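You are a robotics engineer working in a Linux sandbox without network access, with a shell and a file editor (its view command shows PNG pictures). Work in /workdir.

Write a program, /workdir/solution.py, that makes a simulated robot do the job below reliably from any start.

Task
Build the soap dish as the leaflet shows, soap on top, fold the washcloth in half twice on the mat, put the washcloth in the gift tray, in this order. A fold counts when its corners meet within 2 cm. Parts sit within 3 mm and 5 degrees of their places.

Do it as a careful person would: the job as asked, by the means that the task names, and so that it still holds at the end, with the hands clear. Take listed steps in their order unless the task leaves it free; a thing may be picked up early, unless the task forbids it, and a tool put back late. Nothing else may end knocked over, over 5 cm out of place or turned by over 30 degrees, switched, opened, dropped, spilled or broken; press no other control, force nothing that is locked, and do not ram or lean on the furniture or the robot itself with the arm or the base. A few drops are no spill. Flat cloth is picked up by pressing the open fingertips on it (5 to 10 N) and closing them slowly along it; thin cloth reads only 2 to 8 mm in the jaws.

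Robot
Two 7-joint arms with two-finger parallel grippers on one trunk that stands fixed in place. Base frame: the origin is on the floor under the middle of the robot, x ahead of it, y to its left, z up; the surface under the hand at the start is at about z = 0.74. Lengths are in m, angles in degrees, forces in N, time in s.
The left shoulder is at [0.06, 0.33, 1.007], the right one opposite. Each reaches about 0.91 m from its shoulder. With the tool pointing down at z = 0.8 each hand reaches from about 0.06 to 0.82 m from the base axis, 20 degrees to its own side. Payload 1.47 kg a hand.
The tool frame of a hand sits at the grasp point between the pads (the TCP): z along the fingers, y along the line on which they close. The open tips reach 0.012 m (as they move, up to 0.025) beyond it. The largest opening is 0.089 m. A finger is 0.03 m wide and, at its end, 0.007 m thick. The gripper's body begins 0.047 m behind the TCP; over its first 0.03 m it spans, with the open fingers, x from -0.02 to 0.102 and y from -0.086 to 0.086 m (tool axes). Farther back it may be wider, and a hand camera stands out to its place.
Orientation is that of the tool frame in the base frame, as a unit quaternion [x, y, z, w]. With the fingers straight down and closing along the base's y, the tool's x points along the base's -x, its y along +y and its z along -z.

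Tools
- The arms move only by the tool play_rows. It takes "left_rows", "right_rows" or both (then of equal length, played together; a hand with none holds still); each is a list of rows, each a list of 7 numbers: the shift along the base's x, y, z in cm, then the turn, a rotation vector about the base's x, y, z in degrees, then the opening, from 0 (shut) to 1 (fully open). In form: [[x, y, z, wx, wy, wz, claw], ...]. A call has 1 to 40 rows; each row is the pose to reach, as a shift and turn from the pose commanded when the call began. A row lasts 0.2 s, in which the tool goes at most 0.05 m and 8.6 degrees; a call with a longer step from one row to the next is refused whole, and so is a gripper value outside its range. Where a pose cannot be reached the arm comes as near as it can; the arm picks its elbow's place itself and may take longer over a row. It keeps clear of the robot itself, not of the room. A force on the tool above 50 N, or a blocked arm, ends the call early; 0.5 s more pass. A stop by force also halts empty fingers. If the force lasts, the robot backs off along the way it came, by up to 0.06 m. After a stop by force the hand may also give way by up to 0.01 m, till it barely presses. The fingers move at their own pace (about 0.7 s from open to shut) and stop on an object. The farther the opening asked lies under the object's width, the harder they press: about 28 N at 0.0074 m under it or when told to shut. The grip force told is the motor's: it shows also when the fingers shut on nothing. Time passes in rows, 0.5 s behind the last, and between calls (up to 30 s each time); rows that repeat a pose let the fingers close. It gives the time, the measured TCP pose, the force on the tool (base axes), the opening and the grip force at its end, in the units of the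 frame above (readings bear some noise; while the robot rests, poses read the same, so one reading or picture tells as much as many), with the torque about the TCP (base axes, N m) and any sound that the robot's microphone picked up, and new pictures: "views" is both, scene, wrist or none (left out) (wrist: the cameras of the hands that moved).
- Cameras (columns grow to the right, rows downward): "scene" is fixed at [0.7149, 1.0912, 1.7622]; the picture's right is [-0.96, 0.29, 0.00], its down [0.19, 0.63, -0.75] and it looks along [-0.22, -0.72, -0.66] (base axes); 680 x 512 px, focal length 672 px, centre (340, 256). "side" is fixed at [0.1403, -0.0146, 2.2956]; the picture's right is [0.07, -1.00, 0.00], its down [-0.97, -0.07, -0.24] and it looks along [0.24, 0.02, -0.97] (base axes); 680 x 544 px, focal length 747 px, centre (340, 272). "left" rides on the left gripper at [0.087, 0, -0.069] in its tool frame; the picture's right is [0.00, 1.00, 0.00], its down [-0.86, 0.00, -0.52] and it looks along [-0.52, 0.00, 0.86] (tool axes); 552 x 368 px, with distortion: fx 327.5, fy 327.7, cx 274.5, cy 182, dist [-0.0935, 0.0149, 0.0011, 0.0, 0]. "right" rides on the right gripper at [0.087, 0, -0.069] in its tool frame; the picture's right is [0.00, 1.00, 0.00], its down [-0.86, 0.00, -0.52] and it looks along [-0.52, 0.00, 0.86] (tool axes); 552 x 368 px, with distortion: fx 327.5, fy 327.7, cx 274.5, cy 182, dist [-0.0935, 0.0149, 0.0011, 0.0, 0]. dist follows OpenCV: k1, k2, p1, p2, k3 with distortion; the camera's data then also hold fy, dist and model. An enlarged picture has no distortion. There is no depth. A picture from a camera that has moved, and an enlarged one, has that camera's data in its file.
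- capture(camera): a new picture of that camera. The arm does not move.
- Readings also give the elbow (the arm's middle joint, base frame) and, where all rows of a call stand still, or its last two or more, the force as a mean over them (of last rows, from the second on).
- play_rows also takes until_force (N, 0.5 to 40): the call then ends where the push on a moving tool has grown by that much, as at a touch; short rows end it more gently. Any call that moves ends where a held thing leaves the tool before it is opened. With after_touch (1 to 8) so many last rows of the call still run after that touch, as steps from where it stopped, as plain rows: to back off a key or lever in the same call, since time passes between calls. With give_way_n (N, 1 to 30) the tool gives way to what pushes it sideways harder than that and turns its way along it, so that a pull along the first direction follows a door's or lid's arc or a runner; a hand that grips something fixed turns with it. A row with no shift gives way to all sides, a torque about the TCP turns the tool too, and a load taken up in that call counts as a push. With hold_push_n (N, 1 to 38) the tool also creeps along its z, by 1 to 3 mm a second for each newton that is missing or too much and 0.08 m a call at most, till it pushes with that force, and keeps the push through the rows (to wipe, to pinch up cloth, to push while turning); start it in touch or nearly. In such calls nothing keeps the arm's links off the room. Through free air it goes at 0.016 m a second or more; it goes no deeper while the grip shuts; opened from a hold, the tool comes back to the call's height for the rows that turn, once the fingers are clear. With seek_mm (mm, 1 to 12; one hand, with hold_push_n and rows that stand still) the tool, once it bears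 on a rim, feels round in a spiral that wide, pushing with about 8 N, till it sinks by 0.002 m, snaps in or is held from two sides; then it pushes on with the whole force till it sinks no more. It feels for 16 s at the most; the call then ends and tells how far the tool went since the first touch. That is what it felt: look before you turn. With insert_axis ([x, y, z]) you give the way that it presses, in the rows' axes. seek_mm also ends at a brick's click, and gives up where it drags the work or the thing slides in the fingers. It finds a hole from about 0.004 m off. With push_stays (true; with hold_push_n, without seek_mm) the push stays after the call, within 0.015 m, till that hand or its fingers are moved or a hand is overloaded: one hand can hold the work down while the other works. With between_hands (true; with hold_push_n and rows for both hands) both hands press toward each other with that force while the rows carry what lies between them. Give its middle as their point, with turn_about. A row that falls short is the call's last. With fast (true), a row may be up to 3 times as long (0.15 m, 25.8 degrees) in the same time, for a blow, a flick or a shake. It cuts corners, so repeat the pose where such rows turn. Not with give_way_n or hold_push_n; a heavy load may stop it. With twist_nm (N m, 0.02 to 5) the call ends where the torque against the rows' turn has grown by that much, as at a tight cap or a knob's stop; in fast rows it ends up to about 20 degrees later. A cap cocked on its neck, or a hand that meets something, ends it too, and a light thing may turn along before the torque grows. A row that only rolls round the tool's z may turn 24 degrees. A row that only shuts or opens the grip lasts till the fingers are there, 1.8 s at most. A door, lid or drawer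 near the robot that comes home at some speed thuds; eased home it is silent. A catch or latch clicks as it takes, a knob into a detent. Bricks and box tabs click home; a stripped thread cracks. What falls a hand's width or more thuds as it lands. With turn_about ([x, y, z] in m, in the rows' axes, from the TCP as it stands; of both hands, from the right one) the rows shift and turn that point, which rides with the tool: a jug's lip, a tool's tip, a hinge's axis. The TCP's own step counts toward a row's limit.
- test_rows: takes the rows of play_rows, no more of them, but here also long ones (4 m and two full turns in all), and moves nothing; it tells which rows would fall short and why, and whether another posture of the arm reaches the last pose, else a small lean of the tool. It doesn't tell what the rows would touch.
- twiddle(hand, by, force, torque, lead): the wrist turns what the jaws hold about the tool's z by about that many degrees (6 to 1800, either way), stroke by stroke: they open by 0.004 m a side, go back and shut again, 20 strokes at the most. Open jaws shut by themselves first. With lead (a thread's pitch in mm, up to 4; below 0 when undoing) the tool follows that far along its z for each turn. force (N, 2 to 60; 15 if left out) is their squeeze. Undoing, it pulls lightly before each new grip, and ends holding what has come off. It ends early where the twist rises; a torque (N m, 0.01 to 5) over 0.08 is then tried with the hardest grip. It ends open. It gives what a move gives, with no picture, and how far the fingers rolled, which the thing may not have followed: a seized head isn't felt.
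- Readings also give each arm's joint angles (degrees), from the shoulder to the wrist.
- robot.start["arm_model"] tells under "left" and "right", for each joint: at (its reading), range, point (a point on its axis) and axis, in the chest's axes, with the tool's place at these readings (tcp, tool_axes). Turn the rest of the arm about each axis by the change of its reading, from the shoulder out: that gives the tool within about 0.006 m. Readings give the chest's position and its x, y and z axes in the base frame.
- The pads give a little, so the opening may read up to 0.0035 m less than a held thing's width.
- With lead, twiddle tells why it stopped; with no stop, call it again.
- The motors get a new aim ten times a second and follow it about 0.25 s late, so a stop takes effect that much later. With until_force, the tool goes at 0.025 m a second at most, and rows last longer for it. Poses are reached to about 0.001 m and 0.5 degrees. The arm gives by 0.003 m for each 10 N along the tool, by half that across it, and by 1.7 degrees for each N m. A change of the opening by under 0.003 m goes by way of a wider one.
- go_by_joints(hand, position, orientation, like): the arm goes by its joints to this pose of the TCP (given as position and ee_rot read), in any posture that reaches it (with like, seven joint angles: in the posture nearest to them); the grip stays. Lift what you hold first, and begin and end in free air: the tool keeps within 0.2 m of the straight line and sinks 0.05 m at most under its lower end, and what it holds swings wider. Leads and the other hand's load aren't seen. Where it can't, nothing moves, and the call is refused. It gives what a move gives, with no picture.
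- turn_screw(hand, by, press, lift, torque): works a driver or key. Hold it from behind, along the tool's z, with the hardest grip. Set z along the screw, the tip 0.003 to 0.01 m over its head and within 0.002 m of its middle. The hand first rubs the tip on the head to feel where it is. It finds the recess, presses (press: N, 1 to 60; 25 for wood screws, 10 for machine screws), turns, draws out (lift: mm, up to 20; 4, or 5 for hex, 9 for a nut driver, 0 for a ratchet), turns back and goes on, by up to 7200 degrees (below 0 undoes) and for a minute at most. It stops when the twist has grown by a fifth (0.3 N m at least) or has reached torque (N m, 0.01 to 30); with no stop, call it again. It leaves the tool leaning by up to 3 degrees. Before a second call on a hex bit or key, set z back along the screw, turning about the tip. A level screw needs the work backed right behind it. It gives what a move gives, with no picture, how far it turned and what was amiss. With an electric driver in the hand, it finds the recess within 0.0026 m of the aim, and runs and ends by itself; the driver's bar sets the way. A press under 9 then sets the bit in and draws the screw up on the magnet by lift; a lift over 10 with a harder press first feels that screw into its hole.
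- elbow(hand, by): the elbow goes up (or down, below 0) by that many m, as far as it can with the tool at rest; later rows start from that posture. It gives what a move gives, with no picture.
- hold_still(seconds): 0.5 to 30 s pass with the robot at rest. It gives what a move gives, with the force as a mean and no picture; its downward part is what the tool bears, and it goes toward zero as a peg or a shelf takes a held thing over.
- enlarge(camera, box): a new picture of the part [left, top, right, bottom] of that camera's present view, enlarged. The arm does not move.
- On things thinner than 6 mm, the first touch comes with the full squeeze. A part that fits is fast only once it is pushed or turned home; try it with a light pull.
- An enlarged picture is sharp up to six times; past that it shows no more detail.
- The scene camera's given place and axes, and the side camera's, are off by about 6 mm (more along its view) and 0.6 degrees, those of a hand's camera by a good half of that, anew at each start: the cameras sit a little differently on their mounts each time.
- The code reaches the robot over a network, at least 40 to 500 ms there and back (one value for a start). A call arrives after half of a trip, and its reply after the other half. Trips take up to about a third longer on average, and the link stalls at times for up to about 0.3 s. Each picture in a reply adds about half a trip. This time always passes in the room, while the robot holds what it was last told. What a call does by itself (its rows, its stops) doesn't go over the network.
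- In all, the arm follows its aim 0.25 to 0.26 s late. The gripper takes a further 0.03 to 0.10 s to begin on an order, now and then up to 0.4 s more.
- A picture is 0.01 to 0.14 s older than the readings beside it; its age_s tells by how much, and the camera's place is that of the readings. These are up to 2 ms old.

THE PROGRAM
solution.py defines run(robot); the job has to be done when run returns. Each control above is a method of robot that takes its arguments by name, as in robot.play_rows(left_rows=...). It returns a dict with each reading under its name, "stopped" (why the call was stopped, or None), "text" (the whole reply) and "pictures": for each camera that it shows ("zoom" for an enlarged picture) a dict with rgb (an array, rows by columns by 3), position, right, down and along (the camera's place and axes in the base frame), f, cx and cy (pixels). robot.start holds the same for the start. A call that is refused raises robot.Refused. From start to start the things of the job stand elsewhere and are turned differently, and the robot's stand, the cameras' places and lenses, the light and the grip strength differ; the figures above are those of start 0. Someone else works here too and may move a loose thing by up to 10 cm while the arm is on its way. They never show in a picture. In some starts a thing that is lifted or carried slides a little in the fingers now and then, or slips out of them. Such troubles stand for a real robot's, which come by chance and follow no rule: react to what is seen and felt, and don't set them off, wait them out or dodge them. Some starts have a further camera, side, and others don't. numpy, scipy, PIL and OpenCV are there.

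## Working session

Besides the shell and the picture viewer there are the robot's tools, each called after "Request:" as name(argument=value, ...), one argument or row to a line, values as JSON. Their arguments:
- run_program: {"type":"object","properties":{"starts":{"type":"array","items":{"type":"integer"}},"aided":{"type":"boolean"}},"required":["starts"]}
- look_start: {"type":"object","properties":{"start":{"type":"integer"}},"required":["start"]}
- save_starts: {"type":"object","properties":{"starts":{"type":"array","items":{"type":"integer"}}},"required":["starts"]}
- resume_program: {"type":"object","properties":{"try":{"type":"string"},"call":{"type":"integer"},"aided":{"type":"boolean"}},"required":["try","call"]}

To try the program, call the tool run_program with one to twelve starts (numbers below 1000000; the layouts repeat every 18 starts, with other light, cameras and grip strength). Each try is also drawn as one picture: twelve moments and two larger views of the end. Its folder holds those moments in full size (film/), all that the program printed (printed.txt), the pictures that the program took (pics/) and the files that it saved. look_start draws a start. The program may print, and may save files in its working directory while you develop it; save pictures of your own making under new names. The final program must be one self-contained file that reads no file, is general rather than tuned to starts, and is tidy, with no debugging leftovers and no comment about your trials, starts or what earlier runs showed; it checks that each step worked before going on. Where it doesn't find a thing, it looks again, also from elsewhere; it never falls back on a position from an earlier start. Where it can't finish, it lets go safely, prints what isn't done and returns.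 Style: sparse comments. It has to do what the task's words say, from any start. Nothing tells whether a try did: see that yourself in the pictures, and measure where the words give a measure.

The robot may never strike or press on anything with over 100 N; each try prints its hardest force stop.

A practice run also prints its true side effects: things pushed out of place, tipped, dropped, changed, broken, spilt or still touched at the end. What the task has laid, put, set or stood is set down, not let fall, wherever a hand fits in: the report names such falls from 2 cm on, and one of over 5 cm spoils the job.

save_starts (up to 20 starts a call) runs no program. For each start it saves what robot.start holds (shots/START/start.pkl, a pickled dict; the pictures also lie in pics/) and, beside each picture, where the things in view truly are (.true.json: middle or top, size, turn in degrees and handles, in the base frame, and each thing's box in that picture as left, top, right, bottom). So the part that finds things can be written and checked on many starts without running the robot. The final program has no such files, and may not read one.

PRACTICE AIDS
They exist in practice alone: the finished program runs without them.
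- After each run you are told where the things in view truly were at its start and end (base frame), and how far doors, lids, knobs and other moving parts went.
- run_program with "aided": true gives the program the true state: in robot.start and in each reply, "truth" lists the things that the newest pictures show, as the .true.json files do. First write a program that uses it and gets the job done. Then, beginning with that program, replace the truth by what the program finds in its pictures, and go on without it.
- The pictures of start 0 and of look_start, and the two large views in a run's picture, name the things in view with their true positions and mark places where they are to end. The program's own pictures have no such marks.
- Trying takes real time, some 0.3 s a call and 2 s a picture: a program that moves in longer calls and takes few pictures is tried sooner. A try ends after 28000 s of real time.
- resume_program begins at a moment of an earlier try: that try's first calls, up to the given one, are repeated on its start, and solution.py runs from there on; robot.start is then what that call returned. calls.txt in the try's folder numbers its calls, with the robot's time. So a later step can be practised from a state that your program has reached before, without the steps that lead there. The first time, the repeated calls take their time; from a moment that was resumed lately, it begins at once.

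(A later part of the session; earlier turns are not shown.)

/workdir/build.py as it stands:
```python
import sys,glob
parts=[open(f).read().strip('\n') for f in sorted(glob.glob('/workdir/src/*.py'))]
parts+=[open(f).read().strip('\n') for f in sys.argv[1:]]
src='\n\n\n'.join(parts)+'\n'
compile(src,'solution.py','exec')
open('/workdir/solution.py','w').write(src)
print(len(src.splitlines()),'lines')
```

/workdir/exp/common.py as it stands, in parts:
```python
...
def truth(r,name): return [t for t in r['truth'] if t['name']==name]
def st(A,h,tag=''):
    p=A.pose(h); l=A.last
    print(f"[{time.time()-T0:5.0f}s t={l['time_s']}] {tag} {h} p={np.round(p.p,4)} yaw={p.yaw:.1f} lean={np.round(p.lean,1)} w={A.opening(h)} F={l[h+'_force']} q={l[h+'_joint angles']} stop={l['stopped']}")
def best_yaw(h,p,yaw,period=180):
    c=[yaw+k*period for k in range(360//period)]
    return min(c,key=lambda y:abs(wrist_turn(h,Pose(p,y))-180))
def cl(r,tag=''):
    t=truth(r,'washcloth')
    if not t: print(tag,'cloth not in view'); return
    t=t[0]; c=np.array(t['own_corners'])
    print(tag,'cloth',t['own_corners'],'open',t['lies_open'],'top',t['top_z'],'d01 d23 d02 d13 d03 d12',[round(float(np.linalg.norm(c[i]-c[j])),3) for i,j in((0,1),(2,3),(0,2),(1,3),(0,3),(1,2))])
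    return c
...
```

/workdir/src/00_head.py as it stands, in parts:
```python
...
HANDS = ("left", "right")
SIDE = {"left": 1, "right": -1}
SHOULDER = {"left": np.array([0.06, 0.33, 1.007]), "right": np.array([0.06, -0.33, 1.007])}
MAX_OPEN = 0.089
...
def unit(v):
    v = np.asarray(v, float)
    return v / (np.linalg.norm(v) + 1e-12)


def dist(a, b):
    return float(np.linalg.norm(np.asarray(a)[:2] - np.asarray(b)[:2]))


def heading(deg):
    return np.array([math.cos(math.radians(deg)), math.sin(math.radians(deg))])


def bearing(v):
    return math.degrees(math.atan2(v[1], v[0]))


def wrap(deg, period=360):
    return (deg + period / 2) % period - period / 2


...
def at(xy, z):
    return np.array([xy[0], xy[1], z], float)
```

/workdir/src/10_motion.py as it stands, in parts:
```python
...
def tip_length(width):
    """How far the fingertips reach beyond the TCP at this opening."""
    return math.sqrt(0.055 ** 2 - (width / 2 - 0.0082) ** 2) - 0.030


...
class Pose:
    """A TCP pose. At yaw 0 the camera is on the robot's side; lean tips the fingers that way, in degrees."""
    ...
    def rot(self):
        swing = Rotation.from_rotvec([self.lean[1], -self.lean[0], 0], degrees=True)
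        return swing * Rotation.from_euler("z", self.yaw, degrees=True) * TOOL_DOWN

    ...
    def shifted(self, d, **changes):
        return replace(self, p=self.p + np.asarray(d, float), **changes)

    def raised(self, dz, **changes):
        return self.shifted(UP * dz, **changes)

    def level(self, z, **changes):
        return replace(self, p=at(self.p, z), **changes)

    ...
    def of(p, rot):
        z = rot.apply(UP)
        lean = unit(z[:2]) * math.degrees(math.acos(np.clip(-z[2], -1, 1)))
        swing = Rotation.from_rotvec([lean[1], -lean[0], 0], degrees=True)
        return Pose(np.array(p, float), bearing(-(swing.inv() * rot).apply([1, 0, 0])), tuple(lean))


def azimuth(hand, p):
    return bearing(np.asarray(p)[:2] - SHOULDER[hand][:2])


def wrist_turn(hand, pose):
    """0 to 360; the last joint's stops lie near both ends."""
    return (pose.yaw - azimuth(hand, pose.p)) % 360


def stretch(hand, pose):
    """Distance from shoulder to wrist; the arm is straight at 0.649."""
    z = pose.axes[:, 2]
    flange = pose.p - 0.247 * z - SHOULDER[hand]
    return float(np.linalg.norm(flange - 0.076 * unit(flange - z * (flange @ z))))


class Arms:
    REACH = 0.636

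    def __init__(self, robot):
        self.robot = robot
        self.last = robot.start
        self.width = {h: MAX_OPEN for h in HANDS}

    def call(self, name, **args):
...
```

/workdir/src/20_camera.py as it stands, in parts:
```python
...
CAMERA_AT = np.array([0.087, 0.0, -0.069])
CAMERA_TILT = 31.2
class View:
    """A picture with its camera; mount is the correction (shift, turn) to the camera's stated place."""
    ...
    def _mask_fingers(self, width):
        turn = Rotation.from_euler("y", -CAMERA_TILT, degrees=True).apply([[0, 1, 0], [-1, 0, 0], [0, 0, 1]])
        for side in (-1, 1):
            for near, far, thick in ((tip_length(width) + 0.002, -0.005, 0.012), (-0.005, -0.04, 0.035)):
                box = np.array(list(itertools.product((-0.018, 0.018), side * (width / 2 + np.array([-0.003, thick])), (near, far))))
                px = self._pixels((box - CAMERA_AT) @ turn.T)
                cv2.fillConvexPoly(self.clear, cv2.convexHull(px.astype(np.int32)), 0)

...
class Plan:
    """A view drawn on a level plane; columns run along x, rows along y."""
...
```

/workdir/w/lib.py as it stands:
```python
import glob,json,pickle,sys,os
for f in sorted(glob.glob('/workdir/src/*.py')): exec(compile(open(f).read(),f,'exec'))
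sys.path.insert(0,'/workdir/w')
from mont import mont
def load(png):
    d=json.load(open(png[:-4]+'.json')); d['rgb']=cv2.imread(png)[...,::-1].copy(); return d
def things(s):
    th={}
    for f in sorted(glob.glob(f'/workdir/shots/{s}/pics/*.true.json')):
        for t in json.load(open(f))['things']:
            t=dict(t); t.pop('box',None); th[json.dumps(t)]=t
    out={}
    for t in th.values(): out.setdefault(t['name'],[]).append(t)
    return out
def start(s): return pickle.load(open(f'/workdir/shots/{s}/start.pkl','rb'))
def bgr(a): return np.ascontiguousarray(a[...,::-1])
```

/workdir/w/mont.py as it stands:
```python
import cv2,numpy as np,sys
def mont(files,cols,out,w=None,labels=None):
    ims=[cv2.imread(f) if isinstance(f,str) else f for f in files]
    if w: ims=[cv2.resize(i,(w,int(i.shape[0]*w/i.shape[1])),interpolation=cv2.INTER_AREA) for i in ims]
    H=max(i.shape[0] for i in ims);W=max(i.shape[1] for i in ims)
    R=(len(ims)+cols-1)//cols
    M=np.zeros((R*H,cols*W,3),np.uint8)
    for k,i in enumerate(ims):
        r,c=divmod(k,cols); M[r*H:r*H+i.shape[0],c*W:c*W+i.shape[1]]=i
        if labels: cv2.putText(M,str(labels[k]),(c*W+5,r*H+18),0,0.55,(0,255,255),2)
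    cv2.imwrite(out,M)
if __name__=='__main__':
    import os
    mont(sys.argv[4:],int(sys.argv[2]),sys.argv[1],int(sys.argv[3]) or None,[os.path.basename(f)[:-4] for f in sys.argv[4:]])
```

```bash
cd /workdir
python3 - <<'E'
import re
p='/workdir/src/10_motion.py'; s=open(p).read()
a=s.index('class Arms:')
s=s[:a]+'''def within_reach(hand, pose, toward=None, most=40):
    """The pose leaned outward (or along toward) just enough to be reached, with its fingertips in place."""
    out = unit(pose.p[:2] - SHOULDER[hand][:2])
    if toward is not None:
        out = unit(toward) * np.sign(np.dot(toward, out))
    tip = pose.p + 0.025 * pose.axes[:, 2]
    for angle in range(0, most + 1, 2):
        leaned = replace(pose, lean=tuple(np.add(pose.lean, out * angle)))
        leaned.p = tip - 0.025 * leaned.axes[:, 2]
        if stretch(hand, leaned) < 0.634:
            return leaned
    return None


class Arms:
    def __init__(self, robot):
        self.robot = robot
        self.last = robot.start
        self.width = {h: min(self.opening(h), MAX_OPEN) for h in HANDS}
        self.aim = {h: self.pose(h) for h in HANDS}

    def call(self, name, **args):
        reply = getattr(self.robot, name)(**args)
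        if "left_position" in reply:
            self.last = reply
        return reply

    def pose(self, hand):
        pose = Pose.of(self.last[hand + "_position"], Rotation.from_quat(self.last[hand + "_ee_rot"]))
        return replace(pose, width=self.width[hand])

    def opening(self, hand):
        return self.last[hand + "_grip_width"]

    def force(self, hand):
        return np.array(self.last.get(hand + "_mean force", self.last[hand + "_force"]))

    def _unwound(self, hand, poses):
        """The present aim and the given poses, with yaws that do not turn over the last joint's stops."""
        now = replace(self.aim[hand], width=self.width[hand])
        turn = 180 + SIDE[hand] * self.last[hand + "_joint angles"][6]
        offset = wrap(turn - wrist_turn(hand, now))
        path = [replace(now, yaw=turn - offset + azimuth(hand, now.p))]
        for pose in poses:
            step = wrap(pose.yaw - path[-1].yaw)
            turn = path[-1].yaw + step - azimuth(hand, pose.p) + offset
            if abs(step) > 25 and not 8 < turn < 352:
                step -= 360 * np.sign(turn - 180)
            path.append(replace(pose, yaw=path[-1].yaw + step,
                                width=path[-1].width if pose.width is None else pose.width))
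        return path

    def _steps(self, paths, step, turn):
        """Cuts the paths into rows; hands that move together pass their waypoints together."""
        paths = {h: self._unwound(h, poses) for h, poses in paths.items()}
        out = {h: [] for h in paths}
        for i in range(1, len(next(iter(paths.values())))):
            n = 1
            for path in paths.values():
                a, b = path[i - 1], path[i]
                angle = abs(b.yaw - a.yaw) + dist(a.lean, b.lean)
                n = max(n, math.ceil(np.linalg.norm(b.p - a.p) / step), math.ceil(angle / turn))
            for h, path in paths.items():
                a, b = path[i - 1], path[i]
                for t in np.arange(1, n + 1) / n:
                    out[h].append(Pose(a.p + t * (b.p - a.p), a.yaw + t * (b.yaw - a.yaw),
                                       tuple(np.add(a.lean, t * np.subtract(b.lean, a.lean))),
                                       a.width + t * (b.width - a.width)))
        return out

    def _rows(self, hand, poses):
        now = self.aim[hand]
        back = now.rot.inv()
        return [[*map(float, (q.p - now.p) * 100), *map(float, (q.rot * back).as_rotvec(degrees=True)),
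                 float(np.clip(q.width / MAX_OPEN, 0, 1))] for q in poses]

    def play(self, steps, **options):
        count = len(next(iter(steps.values())))
        for part in np.array_split(np.arange(count), math.ceil(count / 40)):
            rows = {h + "_rows": self._rows(h, [poses[i] for i in part]) for h, poses in steps.items()}
            reply = self.call("play_rows", **rows, **options)
            for h, poses in steps.items():
                self.aim[h] = poses[part[-1]]
                self.width[h] = self.aim[h].width
                if reply["stopped"] or "hold_push_n" in options or not self.arrived(h):
                    self.aim[h] = self.pose(h)
            if reply["stopped"]:
                break
        return reply

    def arrived(self, hand, goal=None):
        now, goal = self.pose(hand), goal or self.aim[hand]
        return np.linalg.norm(now.p - goal.p) < 0.007 and (now.rot * goal.rot.inv()).magnitude() < 0.05

    def move(self, hand, *poses, **options):
        return self.move_all({hand: poses}, **options)

    def move_all(self, paths, step=0.04, turn=7.5, **options):
        return self.play(self._steps(paths, step, turn), **options)

    def can_follow(self, paths):
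        steps = self._steps(paths, 0.15, 45)
        text = self.call("test_rows", **{h + "_rows": self._rows(h, q) for h, q in steps.items()})["text"]
        return "fall short" not in text

    def grip(self, widths, rows=1, **options):
        return self.move_all({h: [replace(self.aim[h], width=w)] * rows for h, w in widths.items()}, **options)

    def settle(self, hand, goal, within=0.0004, tries=4):
        """Takes out the arm's play by small steps."""
        for _ in range(tries):
            now, aim = self.pose(hand), self.aim[hand]
            turn = goal.rot * now.rot.inv()
            if np.linalg.norm((goal.p - now.p) * [1, 1, 0.4]) < within and turn.magnitude() < within * 15:
                break
            self.move(hand, Pose.of(aim.p + 0.85 * (goal.p - now.p), turn * aim.rot))
'''
open(p,'w').write(s)
p='/workdir/src/20_camera.py'; s=open(p).read()
s=s.replace("((tip_length(width) + 0.002, -0.005, 0.012), (-0.005, -0.04, 0.035))","((tip_length(width) + 0.002, -0.018, 0.012), (-0.018, -0.04, 0.03))")
s+='''

def white_of(view):
    """The colour of the table top, the brightest large grey in the picture."""
    rgb = cv2.blur(view.rgb, (5, 5)).astype(np.float32) + 2
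    a, b, _ = tones(rgb, np.ones(3))
    pale = rgb[(view.clear > 0) & (np.abs(a) < 0.15) & (np.abs(b - 0.05) < 0.2) & (rgb.max(-1) < 254)]
    return np.median(pale[pale[:, 1] >= np.percentile(pale[:, 1], 75)], 0)


def tones(rgb, white):
    """Logs of red over green, green over blue, and green, against the table's."""
    log = np.log((rgb.astype(np.float32) + 2) / np.float32(white))
    return log[..., 0] - log[..., 1], log[..., 1] - log[..., 2], log[..., 1]


def viewing_pose(hand, target, height, turn=180):
    """A pose whose camera looks down on the target, as steeply as the arm's reach allows."""
    az = azimuth(hand, target)
    for back in np.arange(0, 0.4, 0.02):
        eye = at(np.asarray(target)[:2] - back * heading(az), target[2] + height)
        sight = unit(target - eye)
        up = at(-heading(az + turn), 0)
        up = unit(up - sight * (up @ sight))
        axes = Rotation.from_matrix(np.array([up, np.cross(sight, up), sight]).T) * Rotation.from_euler(
            "y", CAMERA_TILT - 8, degrees=True)
        pose = Pose.of(eye - axes.apply(CAMERA_AT), axes)
        if stretch(hand, pose) < 0.62:
            break
    return pose
'''
open(p,'w').write(s)
E
cat >> exp/common.py <<'E'
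def look(A,h,target,height=0.45,turn=180,zoom=None):
    P=replace(viewing_pose(h,at(target,0.743),height,turn),width=MAX_OPEN)
    now=A.aim[h]
    r=A.move(h,*([now.level(0.87)] if now.p[2]<0.86 else []),P,P,step=0.07,turn=20,fast=True,views='wrist')
    return r,View(r['pictures'][h],width=MAX_OPEN)
def park(A,h):
    now=A.aim[h]
    A.move(h,*([now.level(0.87)] if now.p[2]<0.86 else []),Pose(np.array([.36,SIDE[h]*.5,1.0]),180+SIDE[h]*30),step=0.07,turn=20,fast=True)
def inward(view,c,r=0.025):
    pl=Plan(view,c,0.06,0.744); a,b,l=tones(cv2.blur(pl.rgb,(3,3)),[210,200,188])
    m=(a<-0.12)&pl.seen&(np.linalg.norm(pl.points[...,:2]-c[:2],axis=-1)<r)
    if m.sum()<20: return None
    return unit(pl.points[m][:,:2].mean(0)-c[:2])
def pinch(A,spots,width=0.04,force=7,z=0.742,n=4):
    P={h:within_reach(h,Pose(at(c,z+0.025+0.006),yaw,width=width),toward=heading(yaw)) for h,(c,yaw) in spots.items()}
    A.move_all({h:[A.aim[h].level(max(0.85,A.aim[h].p[2])),p.level(0.85),p.level(0.85)] for h,p in P.items()},step=0.07,turn=20,fast=True)
    A.move_all({h:[p.raised(0.02),p] for h,p in P.items()},step=0.025)
    for h in P:
        A.move(h,P[h].raised(-0.012),step=0.004,until_force=5); st(A,h,'touch')
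    A.move_all({h:[replace(A.aim[h],width=width*(1-(i+1)/n)) for i in range(n)] for h in P},hold_push_n=force)
    for h in P: st(A,h,'pinched')
E
cat > exp/e3.py <<'E'
def run(robot):
    A=Arms(robot); s=robot.start
    A.cams={k:dict(v,shape=v['rgb'].shape[:2]) for k,v in s['pictures'].items()}
    park(A,'right')
    r,v=look(A,'left',truth(s,'washcloth')[0]['centre']); c=cl(r); st(A,'left')
    d=inward(v,c[2]); print(d)
    p=c[2][:2]+d*0.015
    pinch(A,{'left':(p,best_yaw('left',p,bearing(d)))})
    y=A.aim['left'].yaw
    r=A.move('left',A.aim['left'].raised(0.05),Pose(np.array([.47,.25,.84]),y),Pose(np.array([.47,-0.03,.80]),y+40),Pose(np.array([.47,-0.05,.775]),y+40),step=0.025)
    A.grip({'left':0.04}); st(A,'left')
    r,v=look(A,'left',[.55,.1]); c=cl(r)
    sp={}
    for h,k in(('right',2),('left',3)):
        d=inward(v,c[k]); print(d); p=c[k][:2]+d*0.015; sp[h]=(p,best_yaw(h,p,bearing(d)))
    park(A,'left')
    pinch(A,sp)
    def both(x,z,half,yc=-0.04): return {h:within_reach(h,Pose(np.array([x,yc+SIDE[h]*half,z]),180-SIDE[h]*45)) for h in HANDS}
    def path(*w): return {h:[q[h] for q in w] for h in HANDS}
    up={h:A.aim[h].raised(0.1) for h in HANDS}
    r=A.move_all(path(up,both(.55,1.09,.11)),step=0.03,views='scene'); cl(r); st(A,'left'); st(A,'right')
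    for half in (.12,.125,.13,.135):
        r=A.move_all(path(both(.55,1.09,half)));r=A.call('hold_still',seconds=0.5); print(half,A.force('left'),A.force('right'),A.opening('left'),A.opening('right'))
        if A.force('right')[1]-A.force('left')[1]>3: break
    r=A.move_all(path(both(.68,1.07,half-.003)),step=0.025,views='both'); cl(r)
    r=A.move_all(path(both(.66,1.0,half-.003),both(.5,0.83,half-.003),both(.42,0.775,half-.003)),step=0.025,views='both'); cl(r)
    A.grip({h:0.04 for h in HANDS})
    A.move_all({h:[A.aim[h].raised(0.1)] for h in HANDS})
    park(A,'right')
    r,v=look(A,'left',[.55,-.04]); c=cl(r)
E
python3 build.py exp/common.py exp/e3.py
```

```text
414 lines
```

Request:
resume_program(
  try="runs/003_start0",
  call=89,
  aided=true,
)

```text
start 0: the program ran to its end; ended at 218 s after 30 calls; force stops 0; side effects: none; picture: runs/005_start0/film.png
truly, at the start (base frame, m): slat middle [0.403, 0.363, 0.748], turned 105.0 degrees; slat middle [0.499, 0.493, 0.748], turned -110.0 degrees; slat middle [0.47, 0.079, 0.75], turned -99.0 degrees; slat middle [0.611, -0.007, 0.75], turned 156.0 degrees; slat middle [0.536, -0.074, 0.75], turned 140.0 degrees; slat middle [0.431, 0.251, 0.748], turned -61.0 degrees; orange soap middle [0.611, -0.426, 0.757], turned 67.0 degrees; washcloth middle [0.668, 0.293, 0.759], its own corners [[0.671, 0.287, 0.743], [0.7, 0.17, 0.743], [0.569, 0.339, 0.743], [0.737, 0.418, 0.744]], 34% lying open; mat top [0.562, -0.04, 0.742], turned 90.0 degrees; gift tray inside top [0.611, -0.426, 0.744], turned -105.0 degrees; soap dish middle [0.452, -0.382, 0.752], turned 75.0 degrees; gift tray middle [0.549, -0.409, 0.752], turned 75.0 degrees
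truly, at the end (base frame, m): slat middle [0.463, -0.344, 0.761], turned -105.0 degrees; slat middle [0.469, -0.319, 0.761], turned 75.0 degrees; slat middle [0.449, -0.394, 0.761], turned -106.0 degrees; slat middle [0.442, -0.42, 0.761], turned 75.0 degrees; slat middle [0.437, -0.445, 0.765], turned 74.0 degrees; slat middle [0.456, -0.369, 0.761], turned -105.0 degrees; orange soap middle [0.452, -0.382, 0.783], turned 75.0 degrees; washcloth middle [0.559, -0.041, 0.747], its own corners [[0.688, 0.077, 0.745], [0.662, -0.185, 0.745], [0.409, -0.177, 0.763], [0.409, 0.104, 0.746]], 89% lying open; mat top [0.562, -0.04, 0.742], turned 90.0 degrees; gift tray inside top [0.611, -0.426, 0.744], turned -105.0 degrees; soap dish middle [0.452, -0.382, 0.752], turned 75.0 degrees; gift tray middle [0.549, -0.409, 0.752], turned 75.0 degrees
 0.743], [0.657, 0.146, 0.752], [0.465, -0.064, 0.757], [0.392, 0.215, 0.744]] open 0.71 top 0.778 d01 d23 d02 d13 d03 d12 [0.154, 0.289, 0.42, 0.274, 0.296, 0.285]
[0.14754396 0.9890555 ]
[ 0.87573077 -0.48279978]
[   67s t=190.4] touch right p=[ 0.468  -0.0488  0.7663] yaw=-98.6 lean=[-0.4  0.5] w=0.0398 F=[-0.2, -0.5, 1.8] q=[66.7, 27.9, -32.6, 121.7, 25.8, 37.2, -65.3] stop=stopped in row 4 (right hand): the force on the tool changed by as much as was asked; the commanded pose now lies on the row's line, as far along as the tool got
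[   71s t=191.6] touch left p=[0.4056 0.2078 0.7675] yaw=151.3 lean=[ 0.1 -0. ] w=0.0395 F=[0.2, -1.0, 2.4] q=[18.2, 5.0, 1.2, 150.5, -0.3, 24.4, -9.1] stop=stopped in row 3 (left hand): the force on the tool changed by as much as was asked; the commanded pose now lies on the row's line, as far along as the tool got
[   85s t=194.8] pinched right p=[ 0.4713 -0.0489  0.7668] yaw=-98.4 lean=[-0.2  0.4] w=0.0046 F=[3.1, -0.8, 5.2] q=[66.4, 28.2, -32.5, 121.3, 25.6, 37.1, -65.4] stop=None
[   85s t=194.8] pinched left p=[0.4064 0.2071 0.7676] yaw=151.0 lean=[0.1 0.2] w=0.003 F=[-0.1, 0.4, 6.8] q=[18.3, 5.2, 1.2, 150.3, -0.7, 24.4, -8.7] stop=None
 cloth [[0.606, 0.083, 0.785], [0.546, -0.168, 0.83], [0.538, -0.159, 1.077], [0.538, 0.082, 1.067]] open 0.21 top 1.086 d01 d23 d02 d13 d03 d12 [0.262, 0.241, 0.385, 0.345, 0.29, 0.247]
[  102s t=198.2]  left p=[0.5493 0.0711 1.0864] yaw=135.3 lean=[-0.4  0. ] w=0.003 F=[-0.7, -0.4, -0.9] q=[22.8, 16.5, 6.4, 76.4, -1.7, 87.5, -15.6] stop=None
[  102s t=198.2]  right p=[ 0.5469 -0.1513  1.0871] yaw=-135.2 lean=[0.1 0.1] w=0.0041 F=[-0.2, -0.7, -0.3] q=[64.1, 12.3, -50.6, 87.0, 9.7, 85.1, -31.4] stop=None
0.12 [-0.23  0.1  -0.15] [-0.06 -0.1  -0.32] 0.003 0.0041
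0.125 [ 0.    0.08 -0.56] [ 0.22 -0.16 -0.47] 0.003 0.0041
0.13 [ 0.53 -0.36 -0.09] [-0.04  0.51 -0.25] 0.003 0.0041
0.135 [ 0.1  -2.5  -0.05] [ 0.01  2.5  -0.42] 0.0032 0.0041
 cloth [[0.72, 0.082, 0.761], [0.675, -0.171, 0.807], [0.668, -0.179, 1.055], [0.667, 0.104, 1.044]] open 0.17 top 1.065 d01 d23 d02 d13 d03 d12 [0.261, 0.283, 0.397, 0.363, 0.289, 0.248]
 cloth [[0.688, 0.077, 0.745], [0.662, -0.185, 0.745], [0.408, -0.18, 0.761], [0.408, 0.105, 0.753]] open 0.87 top 0.77 d01 d23 d02 d13 d03 d12 [0.263, 0.285, 0.38, 0.386, 0.282, 0.255]
 cloth [[0.688, 0.077, 0.745], [0.662, -0.185, 0.745], [0.409, -0.177, 0.763], [0.409, 0.104, 0.746]] open 0.89 top 0.77 d01 d23 d02 d13 d03 d12 [0.263, 0.282, 0.378, 0.384, 0.28, 0.254]
```

```bash
cd /workdir; head -5 runs/005_start0/printed.txt | cut -c1-220; tail -2 runs/005_start0/calls.txt; cat > w/show.sh <<'E'
#!/bin/bash
# show.sh run cols width glob...
r=$(ls -d /workdir/runs/$1_*); c=$2; w=$3; shift 3
cd $r/pics; f=$(for g in "$@"; do ls $g; done | grep -v ^000_ | sort); python3 /workdir/w/mont.py /workdir/w/a.png $c $w $f
E
chmod +x w/show.sh; w/show.sh 005 4 480 '*_left.png' '*_scene.png'
```

```text
 cloth [[0.671, 0.287, 0.743], [0.7, 0.17, 0.743], [0.569, 0.339, 0.743], [0.737, 0.418, 0.744]] open 0.34 top 0.791 d01 d23 d02 d13 d03 d12 [0.121, 0.186, 0.114, 0.251, 0.147, 0.214]
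[    7s t=166.3]  left p=[0.6149 0.2953 1.0947] yaw=176.4 lean=[23.3 -1.5] w=0.0889 F=[0.3, 0.4, 0.1] q=[-5.1, -2.9, 8.4, 107.5, 0.7, 52.1, -0.5] stop=None
[0.99304622 0.11772514]
[   17s t=171.1] touch left p=[0.5854 0.3406 0.7677] yaw=-173.2 lean=[ 0.  -0.1] w=0.0401 F=[0.4, -0.4, 2.3] q=[-5.4, 27.7, 4.3, 115.6, -3.2, 36.9, 7.8] stop=stopped in row 4 (left hand): the force on the tool changed by
[   27s t=173.4] pinched left p=[0.5856 0.3419 0.7676] yaw=-173.1 lean=[0.2 0.1] w=0.0048 F=[-0.2, 0.0, 7.5] q=[-5.2, 27.7, 4.1, 115.7, -3.5, 36.5, 8.1] stop=None
118 216.6 s play_rows
119 218.3 s play_rows
```

View /workdir/w/a.png

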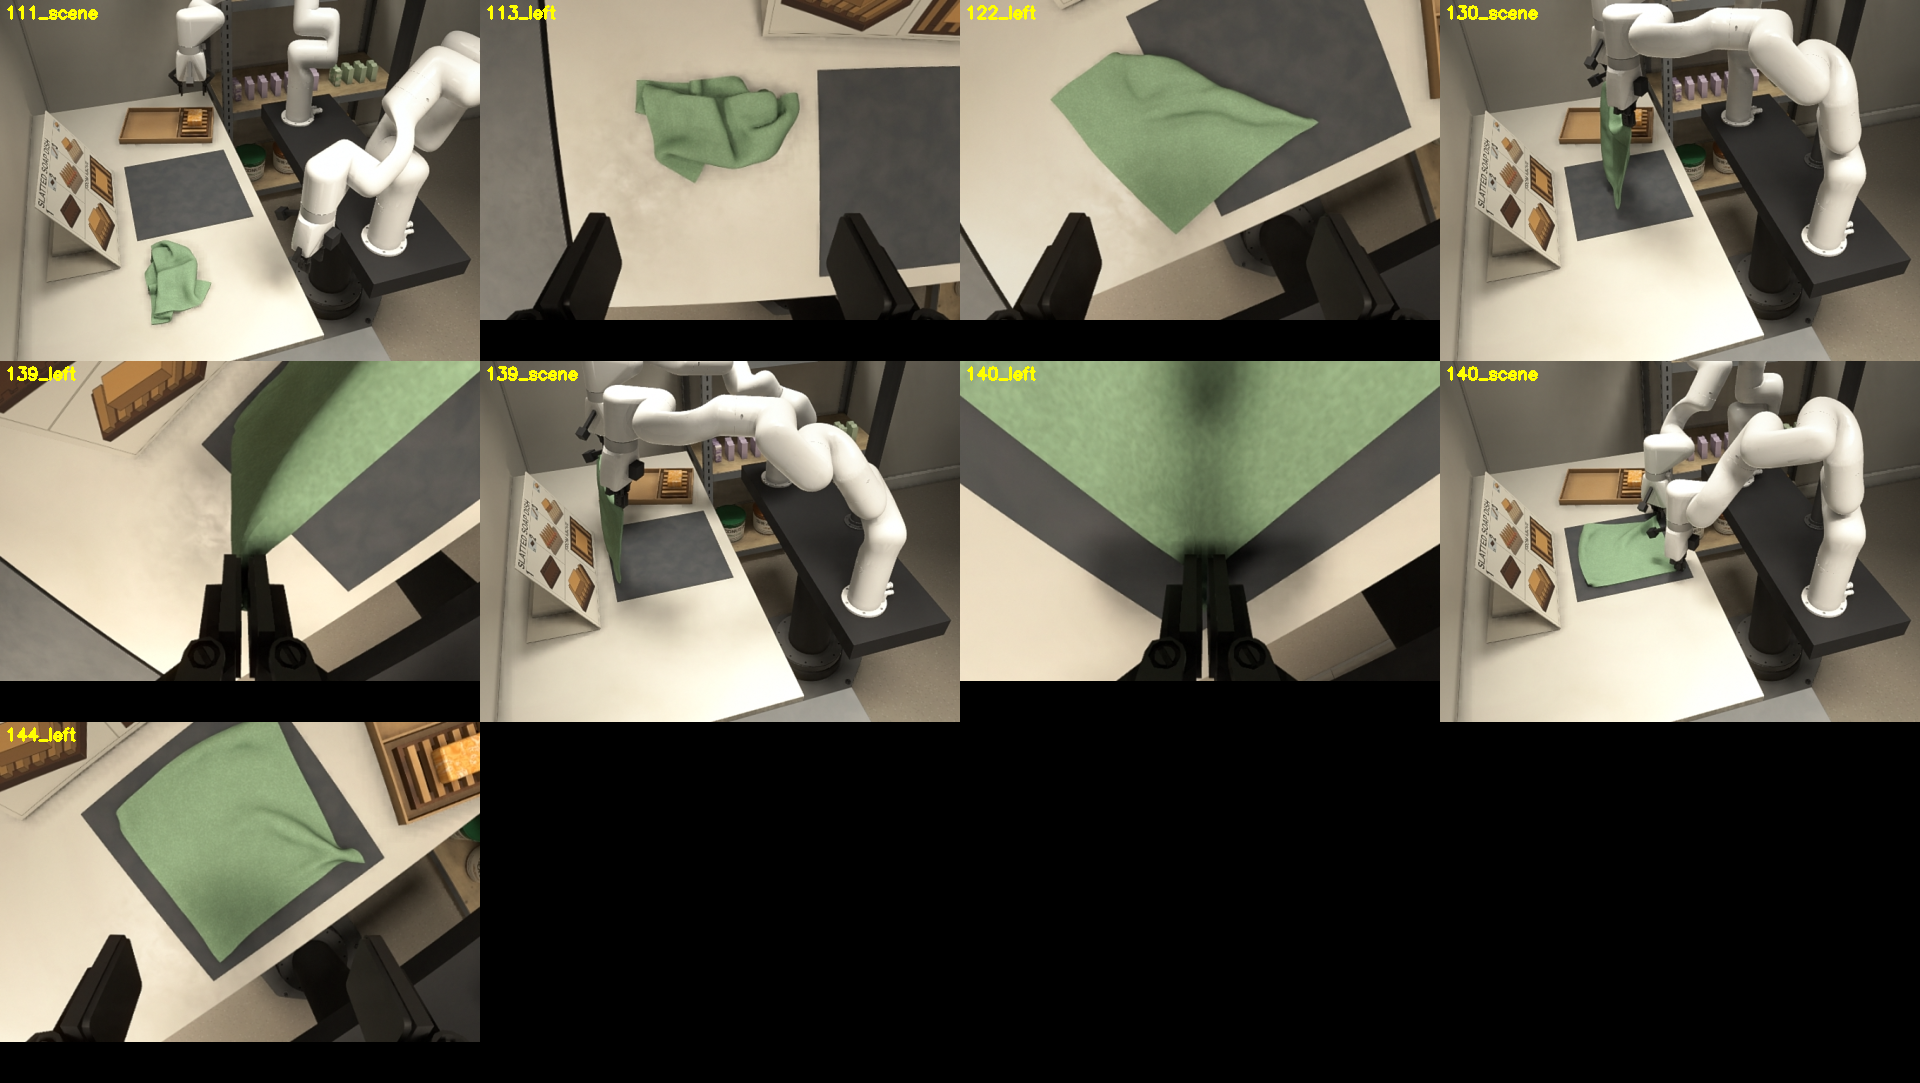

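```bash
cd /workdir
cat > exp/e4.py <<'E'
def run(robot):
    A=Arms(robot); s=robot.start
    c=cl(s)
    def close(h,p,tag):
        r,v=look(A,h,p,0.2); return cl(r,tag)
    close('left',c[0],'before')
    # V1 on pleated corner 2, pull outward
    d=unit(c[:,:2].mean(0)-c[2][:2]); p=c[2][:2]+d*0.010
    park(A,'left')
    pinch(A,{'right':(p,best_yaw('right',p,bearing(d)+90))})
    r=A.move('right',A.aim['right'].shifted(at(-d*0.01,0.03)),views='wrist'); cl(r)
    r=A.move('right',A.aim['right'].shifted(at(-d*0.005,-0.025)),views='wrist'); cl(r)
    A.grip({'right':0.03}); c=close('right',c[2],'after V1')
    # fold: left V1, right V2
    m=c[:,:2].mean(0)
    d0=unit(m-c[0][:2]); p0=c[0][:2]+d0*0.010
    p1=c[1][:2]+np.array([-0.008,0.012])
    pinch(A,{'left':(p0,best_yaw('left',p0,bearing(d0)+90)),'right':(p1,90)})
    a={h:A.aim[h] for h in HANDS}
    tgt={'left':c[3][:2]+np.array([0.008,-0.008]),'right':c[2][:2]+np.array([0.008,0.012])}
    paths={h:[] for h in HANDS}
    for t in np.linspace(0,1,11)[1:]:
        for h in HANDS:
            u=(1-math.cos(math.pi*t))/2
            xy=a[h].p[:2]*(1-u)+tgt[h]*u
            paths[h].append(Pose(at(xy,0.768+0.105*math.sin(math.pi*t)+0.012*t),a[h].yaw))
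    r=A.move_all({h:p[:5] for h,p in paths.items()},views='both'); cl(r,'mid')
    r=A.move_all({h:p[5:] for h,p in paths.items()},views='both'); cl(r,'end')
    r=A.grip({h:0.03 for h in HANDS})
    r=A.move_all({h:[A.aim[h].raised(0.06)] for h in HANDS},views='wrist'); cl(r,'rel')
    park(A,'right')
    r,v=look(A,'left',[.5,-.04],0.35); c=cl(r)
E
python3 build.py exp/common.py exp/e4.py
```

```text
416 lines
```

Request:
resume_program(
  try="runs/005_start0",
  call=119,
  aided=true,
)

```text
start 0: the program ran to its end; ended at 265 s after 21 calls; force stops 0; side effects: none; picture: runs/006_start0/film.png
truly, at the start (base frame, m): slat middle [0.403, 0.363, 0.748], turned 105.0 degrees; slat middle [0.499, 0.493, 0.748], turned -110.0 degrees; slat middle [0.47, 0.079, 0.75], turned -99.0 degrees; slat middle [0.611, -0.007, 0.75], turned 156.0 degrees; slat middle [0.536, -0.074, 0.75], turned 140.0 degrees; slat middle [0.431, 0.251, 0.748], turned -61.0 degrees; orange soap middle [0.611, -0.426, 0.757], turned 67.0 degrees; washcloth middle [0.668, 0.293, 0.759], its own corners [[0.671, 0.287, 0.743], [0.7, 0.17, 0.743], [0.569, 0.339, 0.743], [0.737, 0.418, 0.744]], 34% lying open; mat top [0.562, -0.04, 0.742], turned 90.0 degrees; gift tray inside top [0.611, -0.426, 0.744], turned -105.0 degrees; soap dish middle [0.452, -0.382, 0.752], turned 75.0 degrees; gift tray middle [0.549, -0.409, 0.752], turned 75.0 degrees
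truly, at the end (base frame, m): slat middle [0.463, -0.344, 0.761], turned -105.0 degrees; slat middle [0.469, -0.319, 0.761], turned 75.0 degrees; slat middle [0.449, -0.394, 0.761], turned -106.0 degrees; slat middle [0.442, -0.42, 0.761], turned 75.0 degrees; slat middle [0.437, -0.445, 0.765], turned 74.0 degrees; slat middle [0.456, -0.369, 0.761], turned -105.0 degrees; orange soap middle [0.452, -0.382, 0.783], turned 75.0 degrees; washcloth middle [0.463, -0.035, 0.751], its own corners [[0.425, 0.118, 0.755], [0.453, -0.161, 0.755], [0.415, -0.185, 0.745], [0.419, 0.107, 0.745]], 42% lying open; mat top [0.562, -0.04, 0.742], turned 90.0 degrees; gift tray inside top [0.611, -0.426, 0.744], turned -105.0 degrees; soap dish middle [0.452, -0.382, 0.752], turned 75.0 degrees; gift tray middle [0.549, -0.409, 0.752], turned 75.0 degrees; leaflet middle [0.878, 0.007, 0.873], turned -92.0 degrees
, as far along as the tool got
[  210s t=234.4] pinched right p=[ 0.417  -0.1706  0.7696] yaw=134.6 lean=[0.3 0. ] w=0.0001 F=[-0.6, 0.8, 6.5] q=[53.2, 9.5, -27.8, 145.5, 9.8, 26.3, 62.3] stop=None
 cloth [[0.688, 0.077, 0.745], [0.662, -0.185, 0.745], [0.417, -0.181, 0.752], [0.409, 0.104, 0.746]] open 0.89 top 0.767 d01 d23 d02 d13 d03 d12 [0.263, 0.285, 0.374, 0.384, 0.28, 0.245]
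 cloth [[0.688, 0.077, 0.745], [0.662, -0.185, 0.745], [0.419, -0.182, 0.747], [0.409, 0.104, 0.746]] open 0.89 top 0.767 d01 d23 d02 d13 d03 d12 [0.263, 0.286, 0.373, 0.384, 0.28, 0.243]
after V1 cloth [[0.688, 0.077, 0.745], [0.662, -0.185, 0.745], [0.423, -0.182, 0.756], [0.409, 0.104, 0.746]] open 0.89 top 0.77 d01 d23 d02 d13 d03 d12 [0.263, 0.287, 0.371, 0.384, 0.28, 0.239]
[  236s t=245.3] touch left p=[0.6805 0.0659 0.7704] yaw=130.9 lean=[ 0.2 -0.2] w=0.0394 F=[-0.8, 0.8, 2.3] q=[18.7, 54.1, 6.8, 68.8, -6.5, 57.2, -22.9] stop=stopped in row 4 (left hand): the force on the tool changed by as much as was asked; the commanded pose now lies on the row's line, as far along as the tool got
[  240s t=246.6] touch right p=[ 0.6532 -0.1744  0.7714] yaw=90.2 lean=[0.2 0.1] w=0.0396 F=[-0.7, -0.3, 2.4] q=[44.6, 49.0, -38.7, 90.0, 35.8, 53.7, 83.8] stop=stopped in row 4 (right hand): the force on the tool changed by as much as was asked; the commanded pose now lies on the row's line, as far along as the tool got
[  273s t=253.8] pinched left p=[0.6817 0.065  0.7712] yaw=131.0 lean=[ 0.3 -0.1] w=0.0076 F=[-1.3, 0.6, 5.9] q=[18.7, 54.4, 6.9, 68.3, -6.5, 57.4, -22.8] stop=None
[  273s t=253.8] pinched right p=[ 0.6536 -0.1744  0.7718] yaw=90.4 lean=[0.2 0.1] w=0.0038 F=[-0.4, 0.0, 7.5] q=[44.4, 49.0, -38.5, 89.7, 35.6, 53.9, 83.6] stop=None
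mid cloth [[0.543, 0.083, 0.852], [0.544, -0.179, 0.818], [0.421, -0.185, 0.745], [0.419, 0.107, 0.746]] open 0.49 top 0.858 d01 d23 d02 d13 d03 d12 [0.264, 0.292, 0.313, 0.32, 0.165, 0.143]
end cloth [[0.413, 0.1, 0.756], [0.441, -0.163, 0.749], [0.414, -0.185, 0.744], [0.418, 0.107, 0.744]] open 0.4 top 0.764 d01 d23 d02 d13 d03 d12 [0.265, 0.292, 0.285, 0.271, 0.015, 0.035]
rel cloth [[0.425, 0.118, 0.755], [0.453, -0.161, 0.755], [0.415, -0.185, 0.745], [0.419, 0.107, 0.745]] open 0.42 top 0.775 d01 d23 d02 d13 d03 d12 [0.28, 0.292, 0.303, 0.27, 0.016, 0.046]
 cloth [[0.425, 0.118, 0.755], [0.453, -0.161, 0.755], [0.415, -0.185, 0.745], [0.419, 0.107, 0.745]] open 0.42 top 0.775 d01 d23 d02 d13 d03 d12 [0.28, 0.292, 0.303, 0.27, 0.016, 0.046]
```

```bash
cd /workdir; grep -E "cloth|pinched|Error" runs/006_start0/printed.txt | cut -c1-220; w/show.sh 006 4 480 '*_left.png' '*_right.png'
```

```text
 cloth [[0.688, 0.077, 0.745], [0.662, -0.185, 0.745], [0.409, -0.177, 0.763], [0.409, 0.104, 0.746]] open 0.89 top 0.77 d01 d23 d02 d13 d03 d12 [0.263, 0.282, 0.378, 0.384, 0.28, 0.254]
before cloth [[0.688, 0.077, 0.745], [0.662, -0.185, 0.745], [0.409, -0.177, 0.763], [0.409, 0.104, 0.746]] open 0.89 top 0.77 d01 d23 d02 d13 d03 d12 [0.263, 0.282, 0.378, 0.384, 0.28, 0.254]
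[  210s t=234.4] pinched right p=[ 0.417  -0.1706  0.7696] yaw=134.6 lean=[0.3 0. ] w=0.0001 F=[-0.6, 0.8, 6.5] q=[53.2, 9.5, -27.8, 145.5, 9.8, 26.3, 62.3] stop=None
 cloth [[0.688, 0.077, 0.745], [0.662, -0.185, 0.745], [0.417, -0.181, 0.752], [0.409, 0.104, 0.746]] open 0.89 top 0.767 d01 d23 d02 d13 d03 d12 [0.263, 0.285, 0.374, 0.384, 0.28, 0.245]
 cloth [[0.688, 0.077, 0.745], [0.662, -0.185, 0.745], [0.419, -0.182, 0.747], [0.409, 0.104, 0.746]] open 0.89 top 0.767 d01 d23 d02 d13 d03 d12 [0.263, 0.286, 0.373, 0.384, 0.28, 0.243]
after V1 cloth [[0.688, 0.077, 0.745], [0.662, -0.185, 0.745], [0.423, -0.182, 0.756], [0.409, 0.104, 0.746]] open 0.89 top 0.77 d01 d23 d02 d13 d03 d12 [0.263, 0.287, 0.371, 0.384, 0.28, 0.239]
[  273s t=253.8] pinched left p=[0.6817 0.065  0.7712] yaw=131.0 lean=[ 0.3 -0.1] w=0.0076 F=[-1.3, 0.6, 5.9] q=[18.7, 54.4, 6.9, 68.3, -6.5, 57.4, -22.8] stop=None
[  273s t=253.8] pinched right p=[ 0.6536 -0.1744  0.7718] yaw=90.4 lean=[0.2 0.1] w=0.0038 F=[-0.4, 0.0, 7.5] q=[44.4, 49.0, -38.5, 89.7, 35.6, 53.9, 83.6] stop=None
mid cloth [[0.543, 0.083, 0.852], [0.544, -0.179, 0.818], [0.421, -0.185, 0.745], [0.419, 0.107, 0.746]] open 0.49 top 0.858 d01 d23 d02 d13 d03 d12 [0.264, 0.292, 0.313, 0.32, 0.165, 0.143]
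end cloth [[0.413, 0.1, 0.756], [0.441, -0.163, 0.749], [0.414, -0.185, 0.744], [0.418, 0.107, 0.744]] open 0.4 top 0.764 d01 d23 d02 d13 d03 d12 [0.265, 0.292, 0.285, 0.271, 0.015, 0.035]
rel cloth [[0.425, 0.118, 0.755], [0.453, -0.161, 0.755], [0.415, -0.185, 0.745], [0.419, 0.107, 0.745]] open 0.42 top 0.775 d01 d23 d02 d13 d03 d12 [0.28, 0.292, 0.303, 0.27, 0.016, 0.046]
 cloth [[0.425, 0.118, 0.755], [0.453, -0.161, 0.755], [0.415, -0.185, 0.745], [0.419, 0.107, 0.745]] open 0.42 top 0.775 d01 d23 d02 d13 d03 d12 [0.28, 0.292, 0.303, 0.27, 0.016, 0.046]
```

View /workdir/w/a.png

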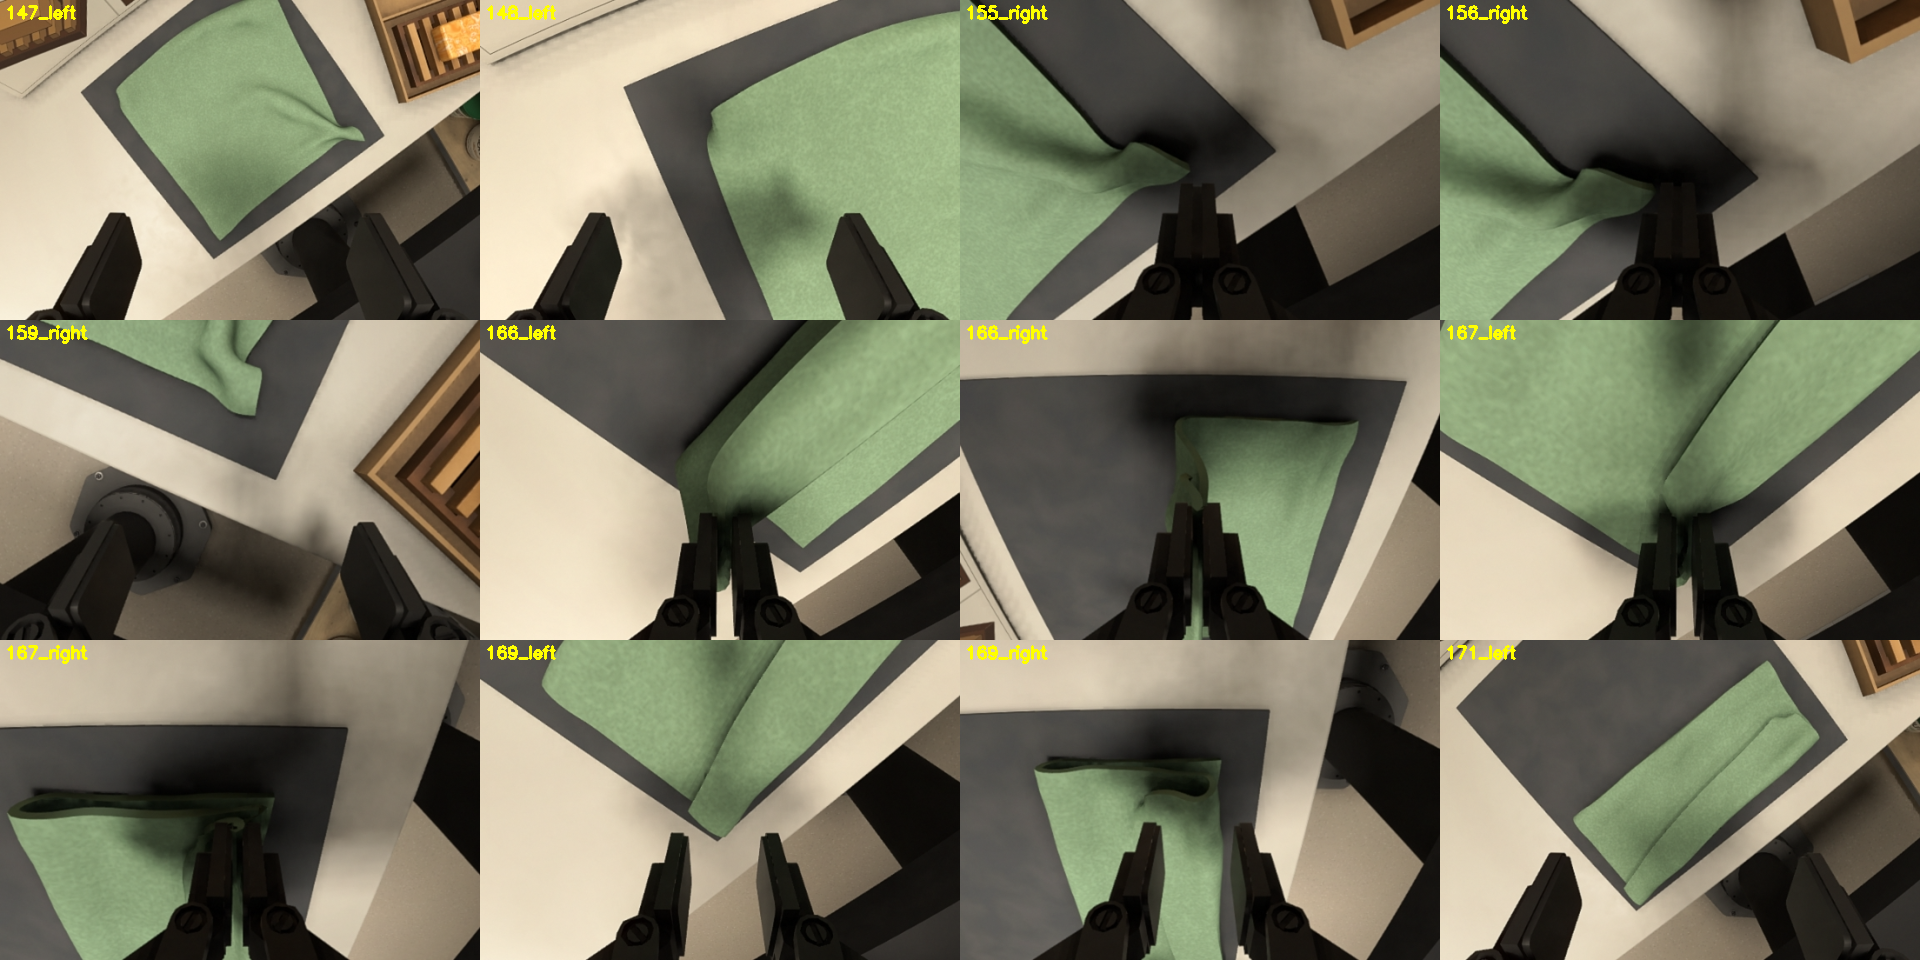

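```bash
cd /workdir
cat > exp/e5.py <<'E'
def sweep(A,ends,d,drop,run=0.08,extra=0.01,zend=0.775,lean=0):
    """ends: hand -> final xy; d: direction of travel; drop: hanging length"""
    z0=0.742+0.022+drop
    prof=[(-(drop-0.03)-run-extra,z0+0.012),(-(drop-0.03)-extra,z0-0.03),(-extra,zend+0.005),(0,zend)]
    W={h:[Pose(at(e+d*s,z),A.aim[h].yaw,tuple(-d*lean*(k>=2))) for k,(s,z) in enumerate(prof)] for h,e in ends.items()}
    r=A.move_all({h:[A.aim[h].level(z0+0.012),w[0],w[0],w[0]] for h,w in W.items()},step=0.02,views='both'); cl(r,'hang')
    r=A.move_all({h:w[1:] for h,w in W.items()},step=0.015,views='wrist'); cl(r,'laid')
    A.grip({h:0.03 for h in ends})
    r=A.move_all({h:[A.aim[h].raised(0.06)] for h in ends},views='wrist'); return cl(r,'rel')
def run(robot):
    A=Arms(robot); s=robot.start
    c=cl(s)
    pl=np.array([0.551,0.075]); pr=np.array([0.542,-0.162])
    pinch(A,{'left':(pl,270),'right':(pr,90)})
    c=sweep(A,{'left':np.array([0.60,0.08]),'right':np.array([0.60,-0.16])},np.array([1.,0]),0.14)
    park(A,'right')
    r,v=look(A,'left',[.53,-.04],0.35); c=cl(r)
    p=c[:,:2].mean(0)+np.array([0.065,0])
    pinch(A,{'left':(p,180)},width=0.05)
    c=sweep(A,{'left':np.array([p[0],-0.12])},np.array([0,-1.]),0.14)
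    r,v=look(A,'left',[.53,-.04],0.3); c=cl(r)
E
python3 build.py exp/common.py exp/e5.py
```

```text
405 lines
```

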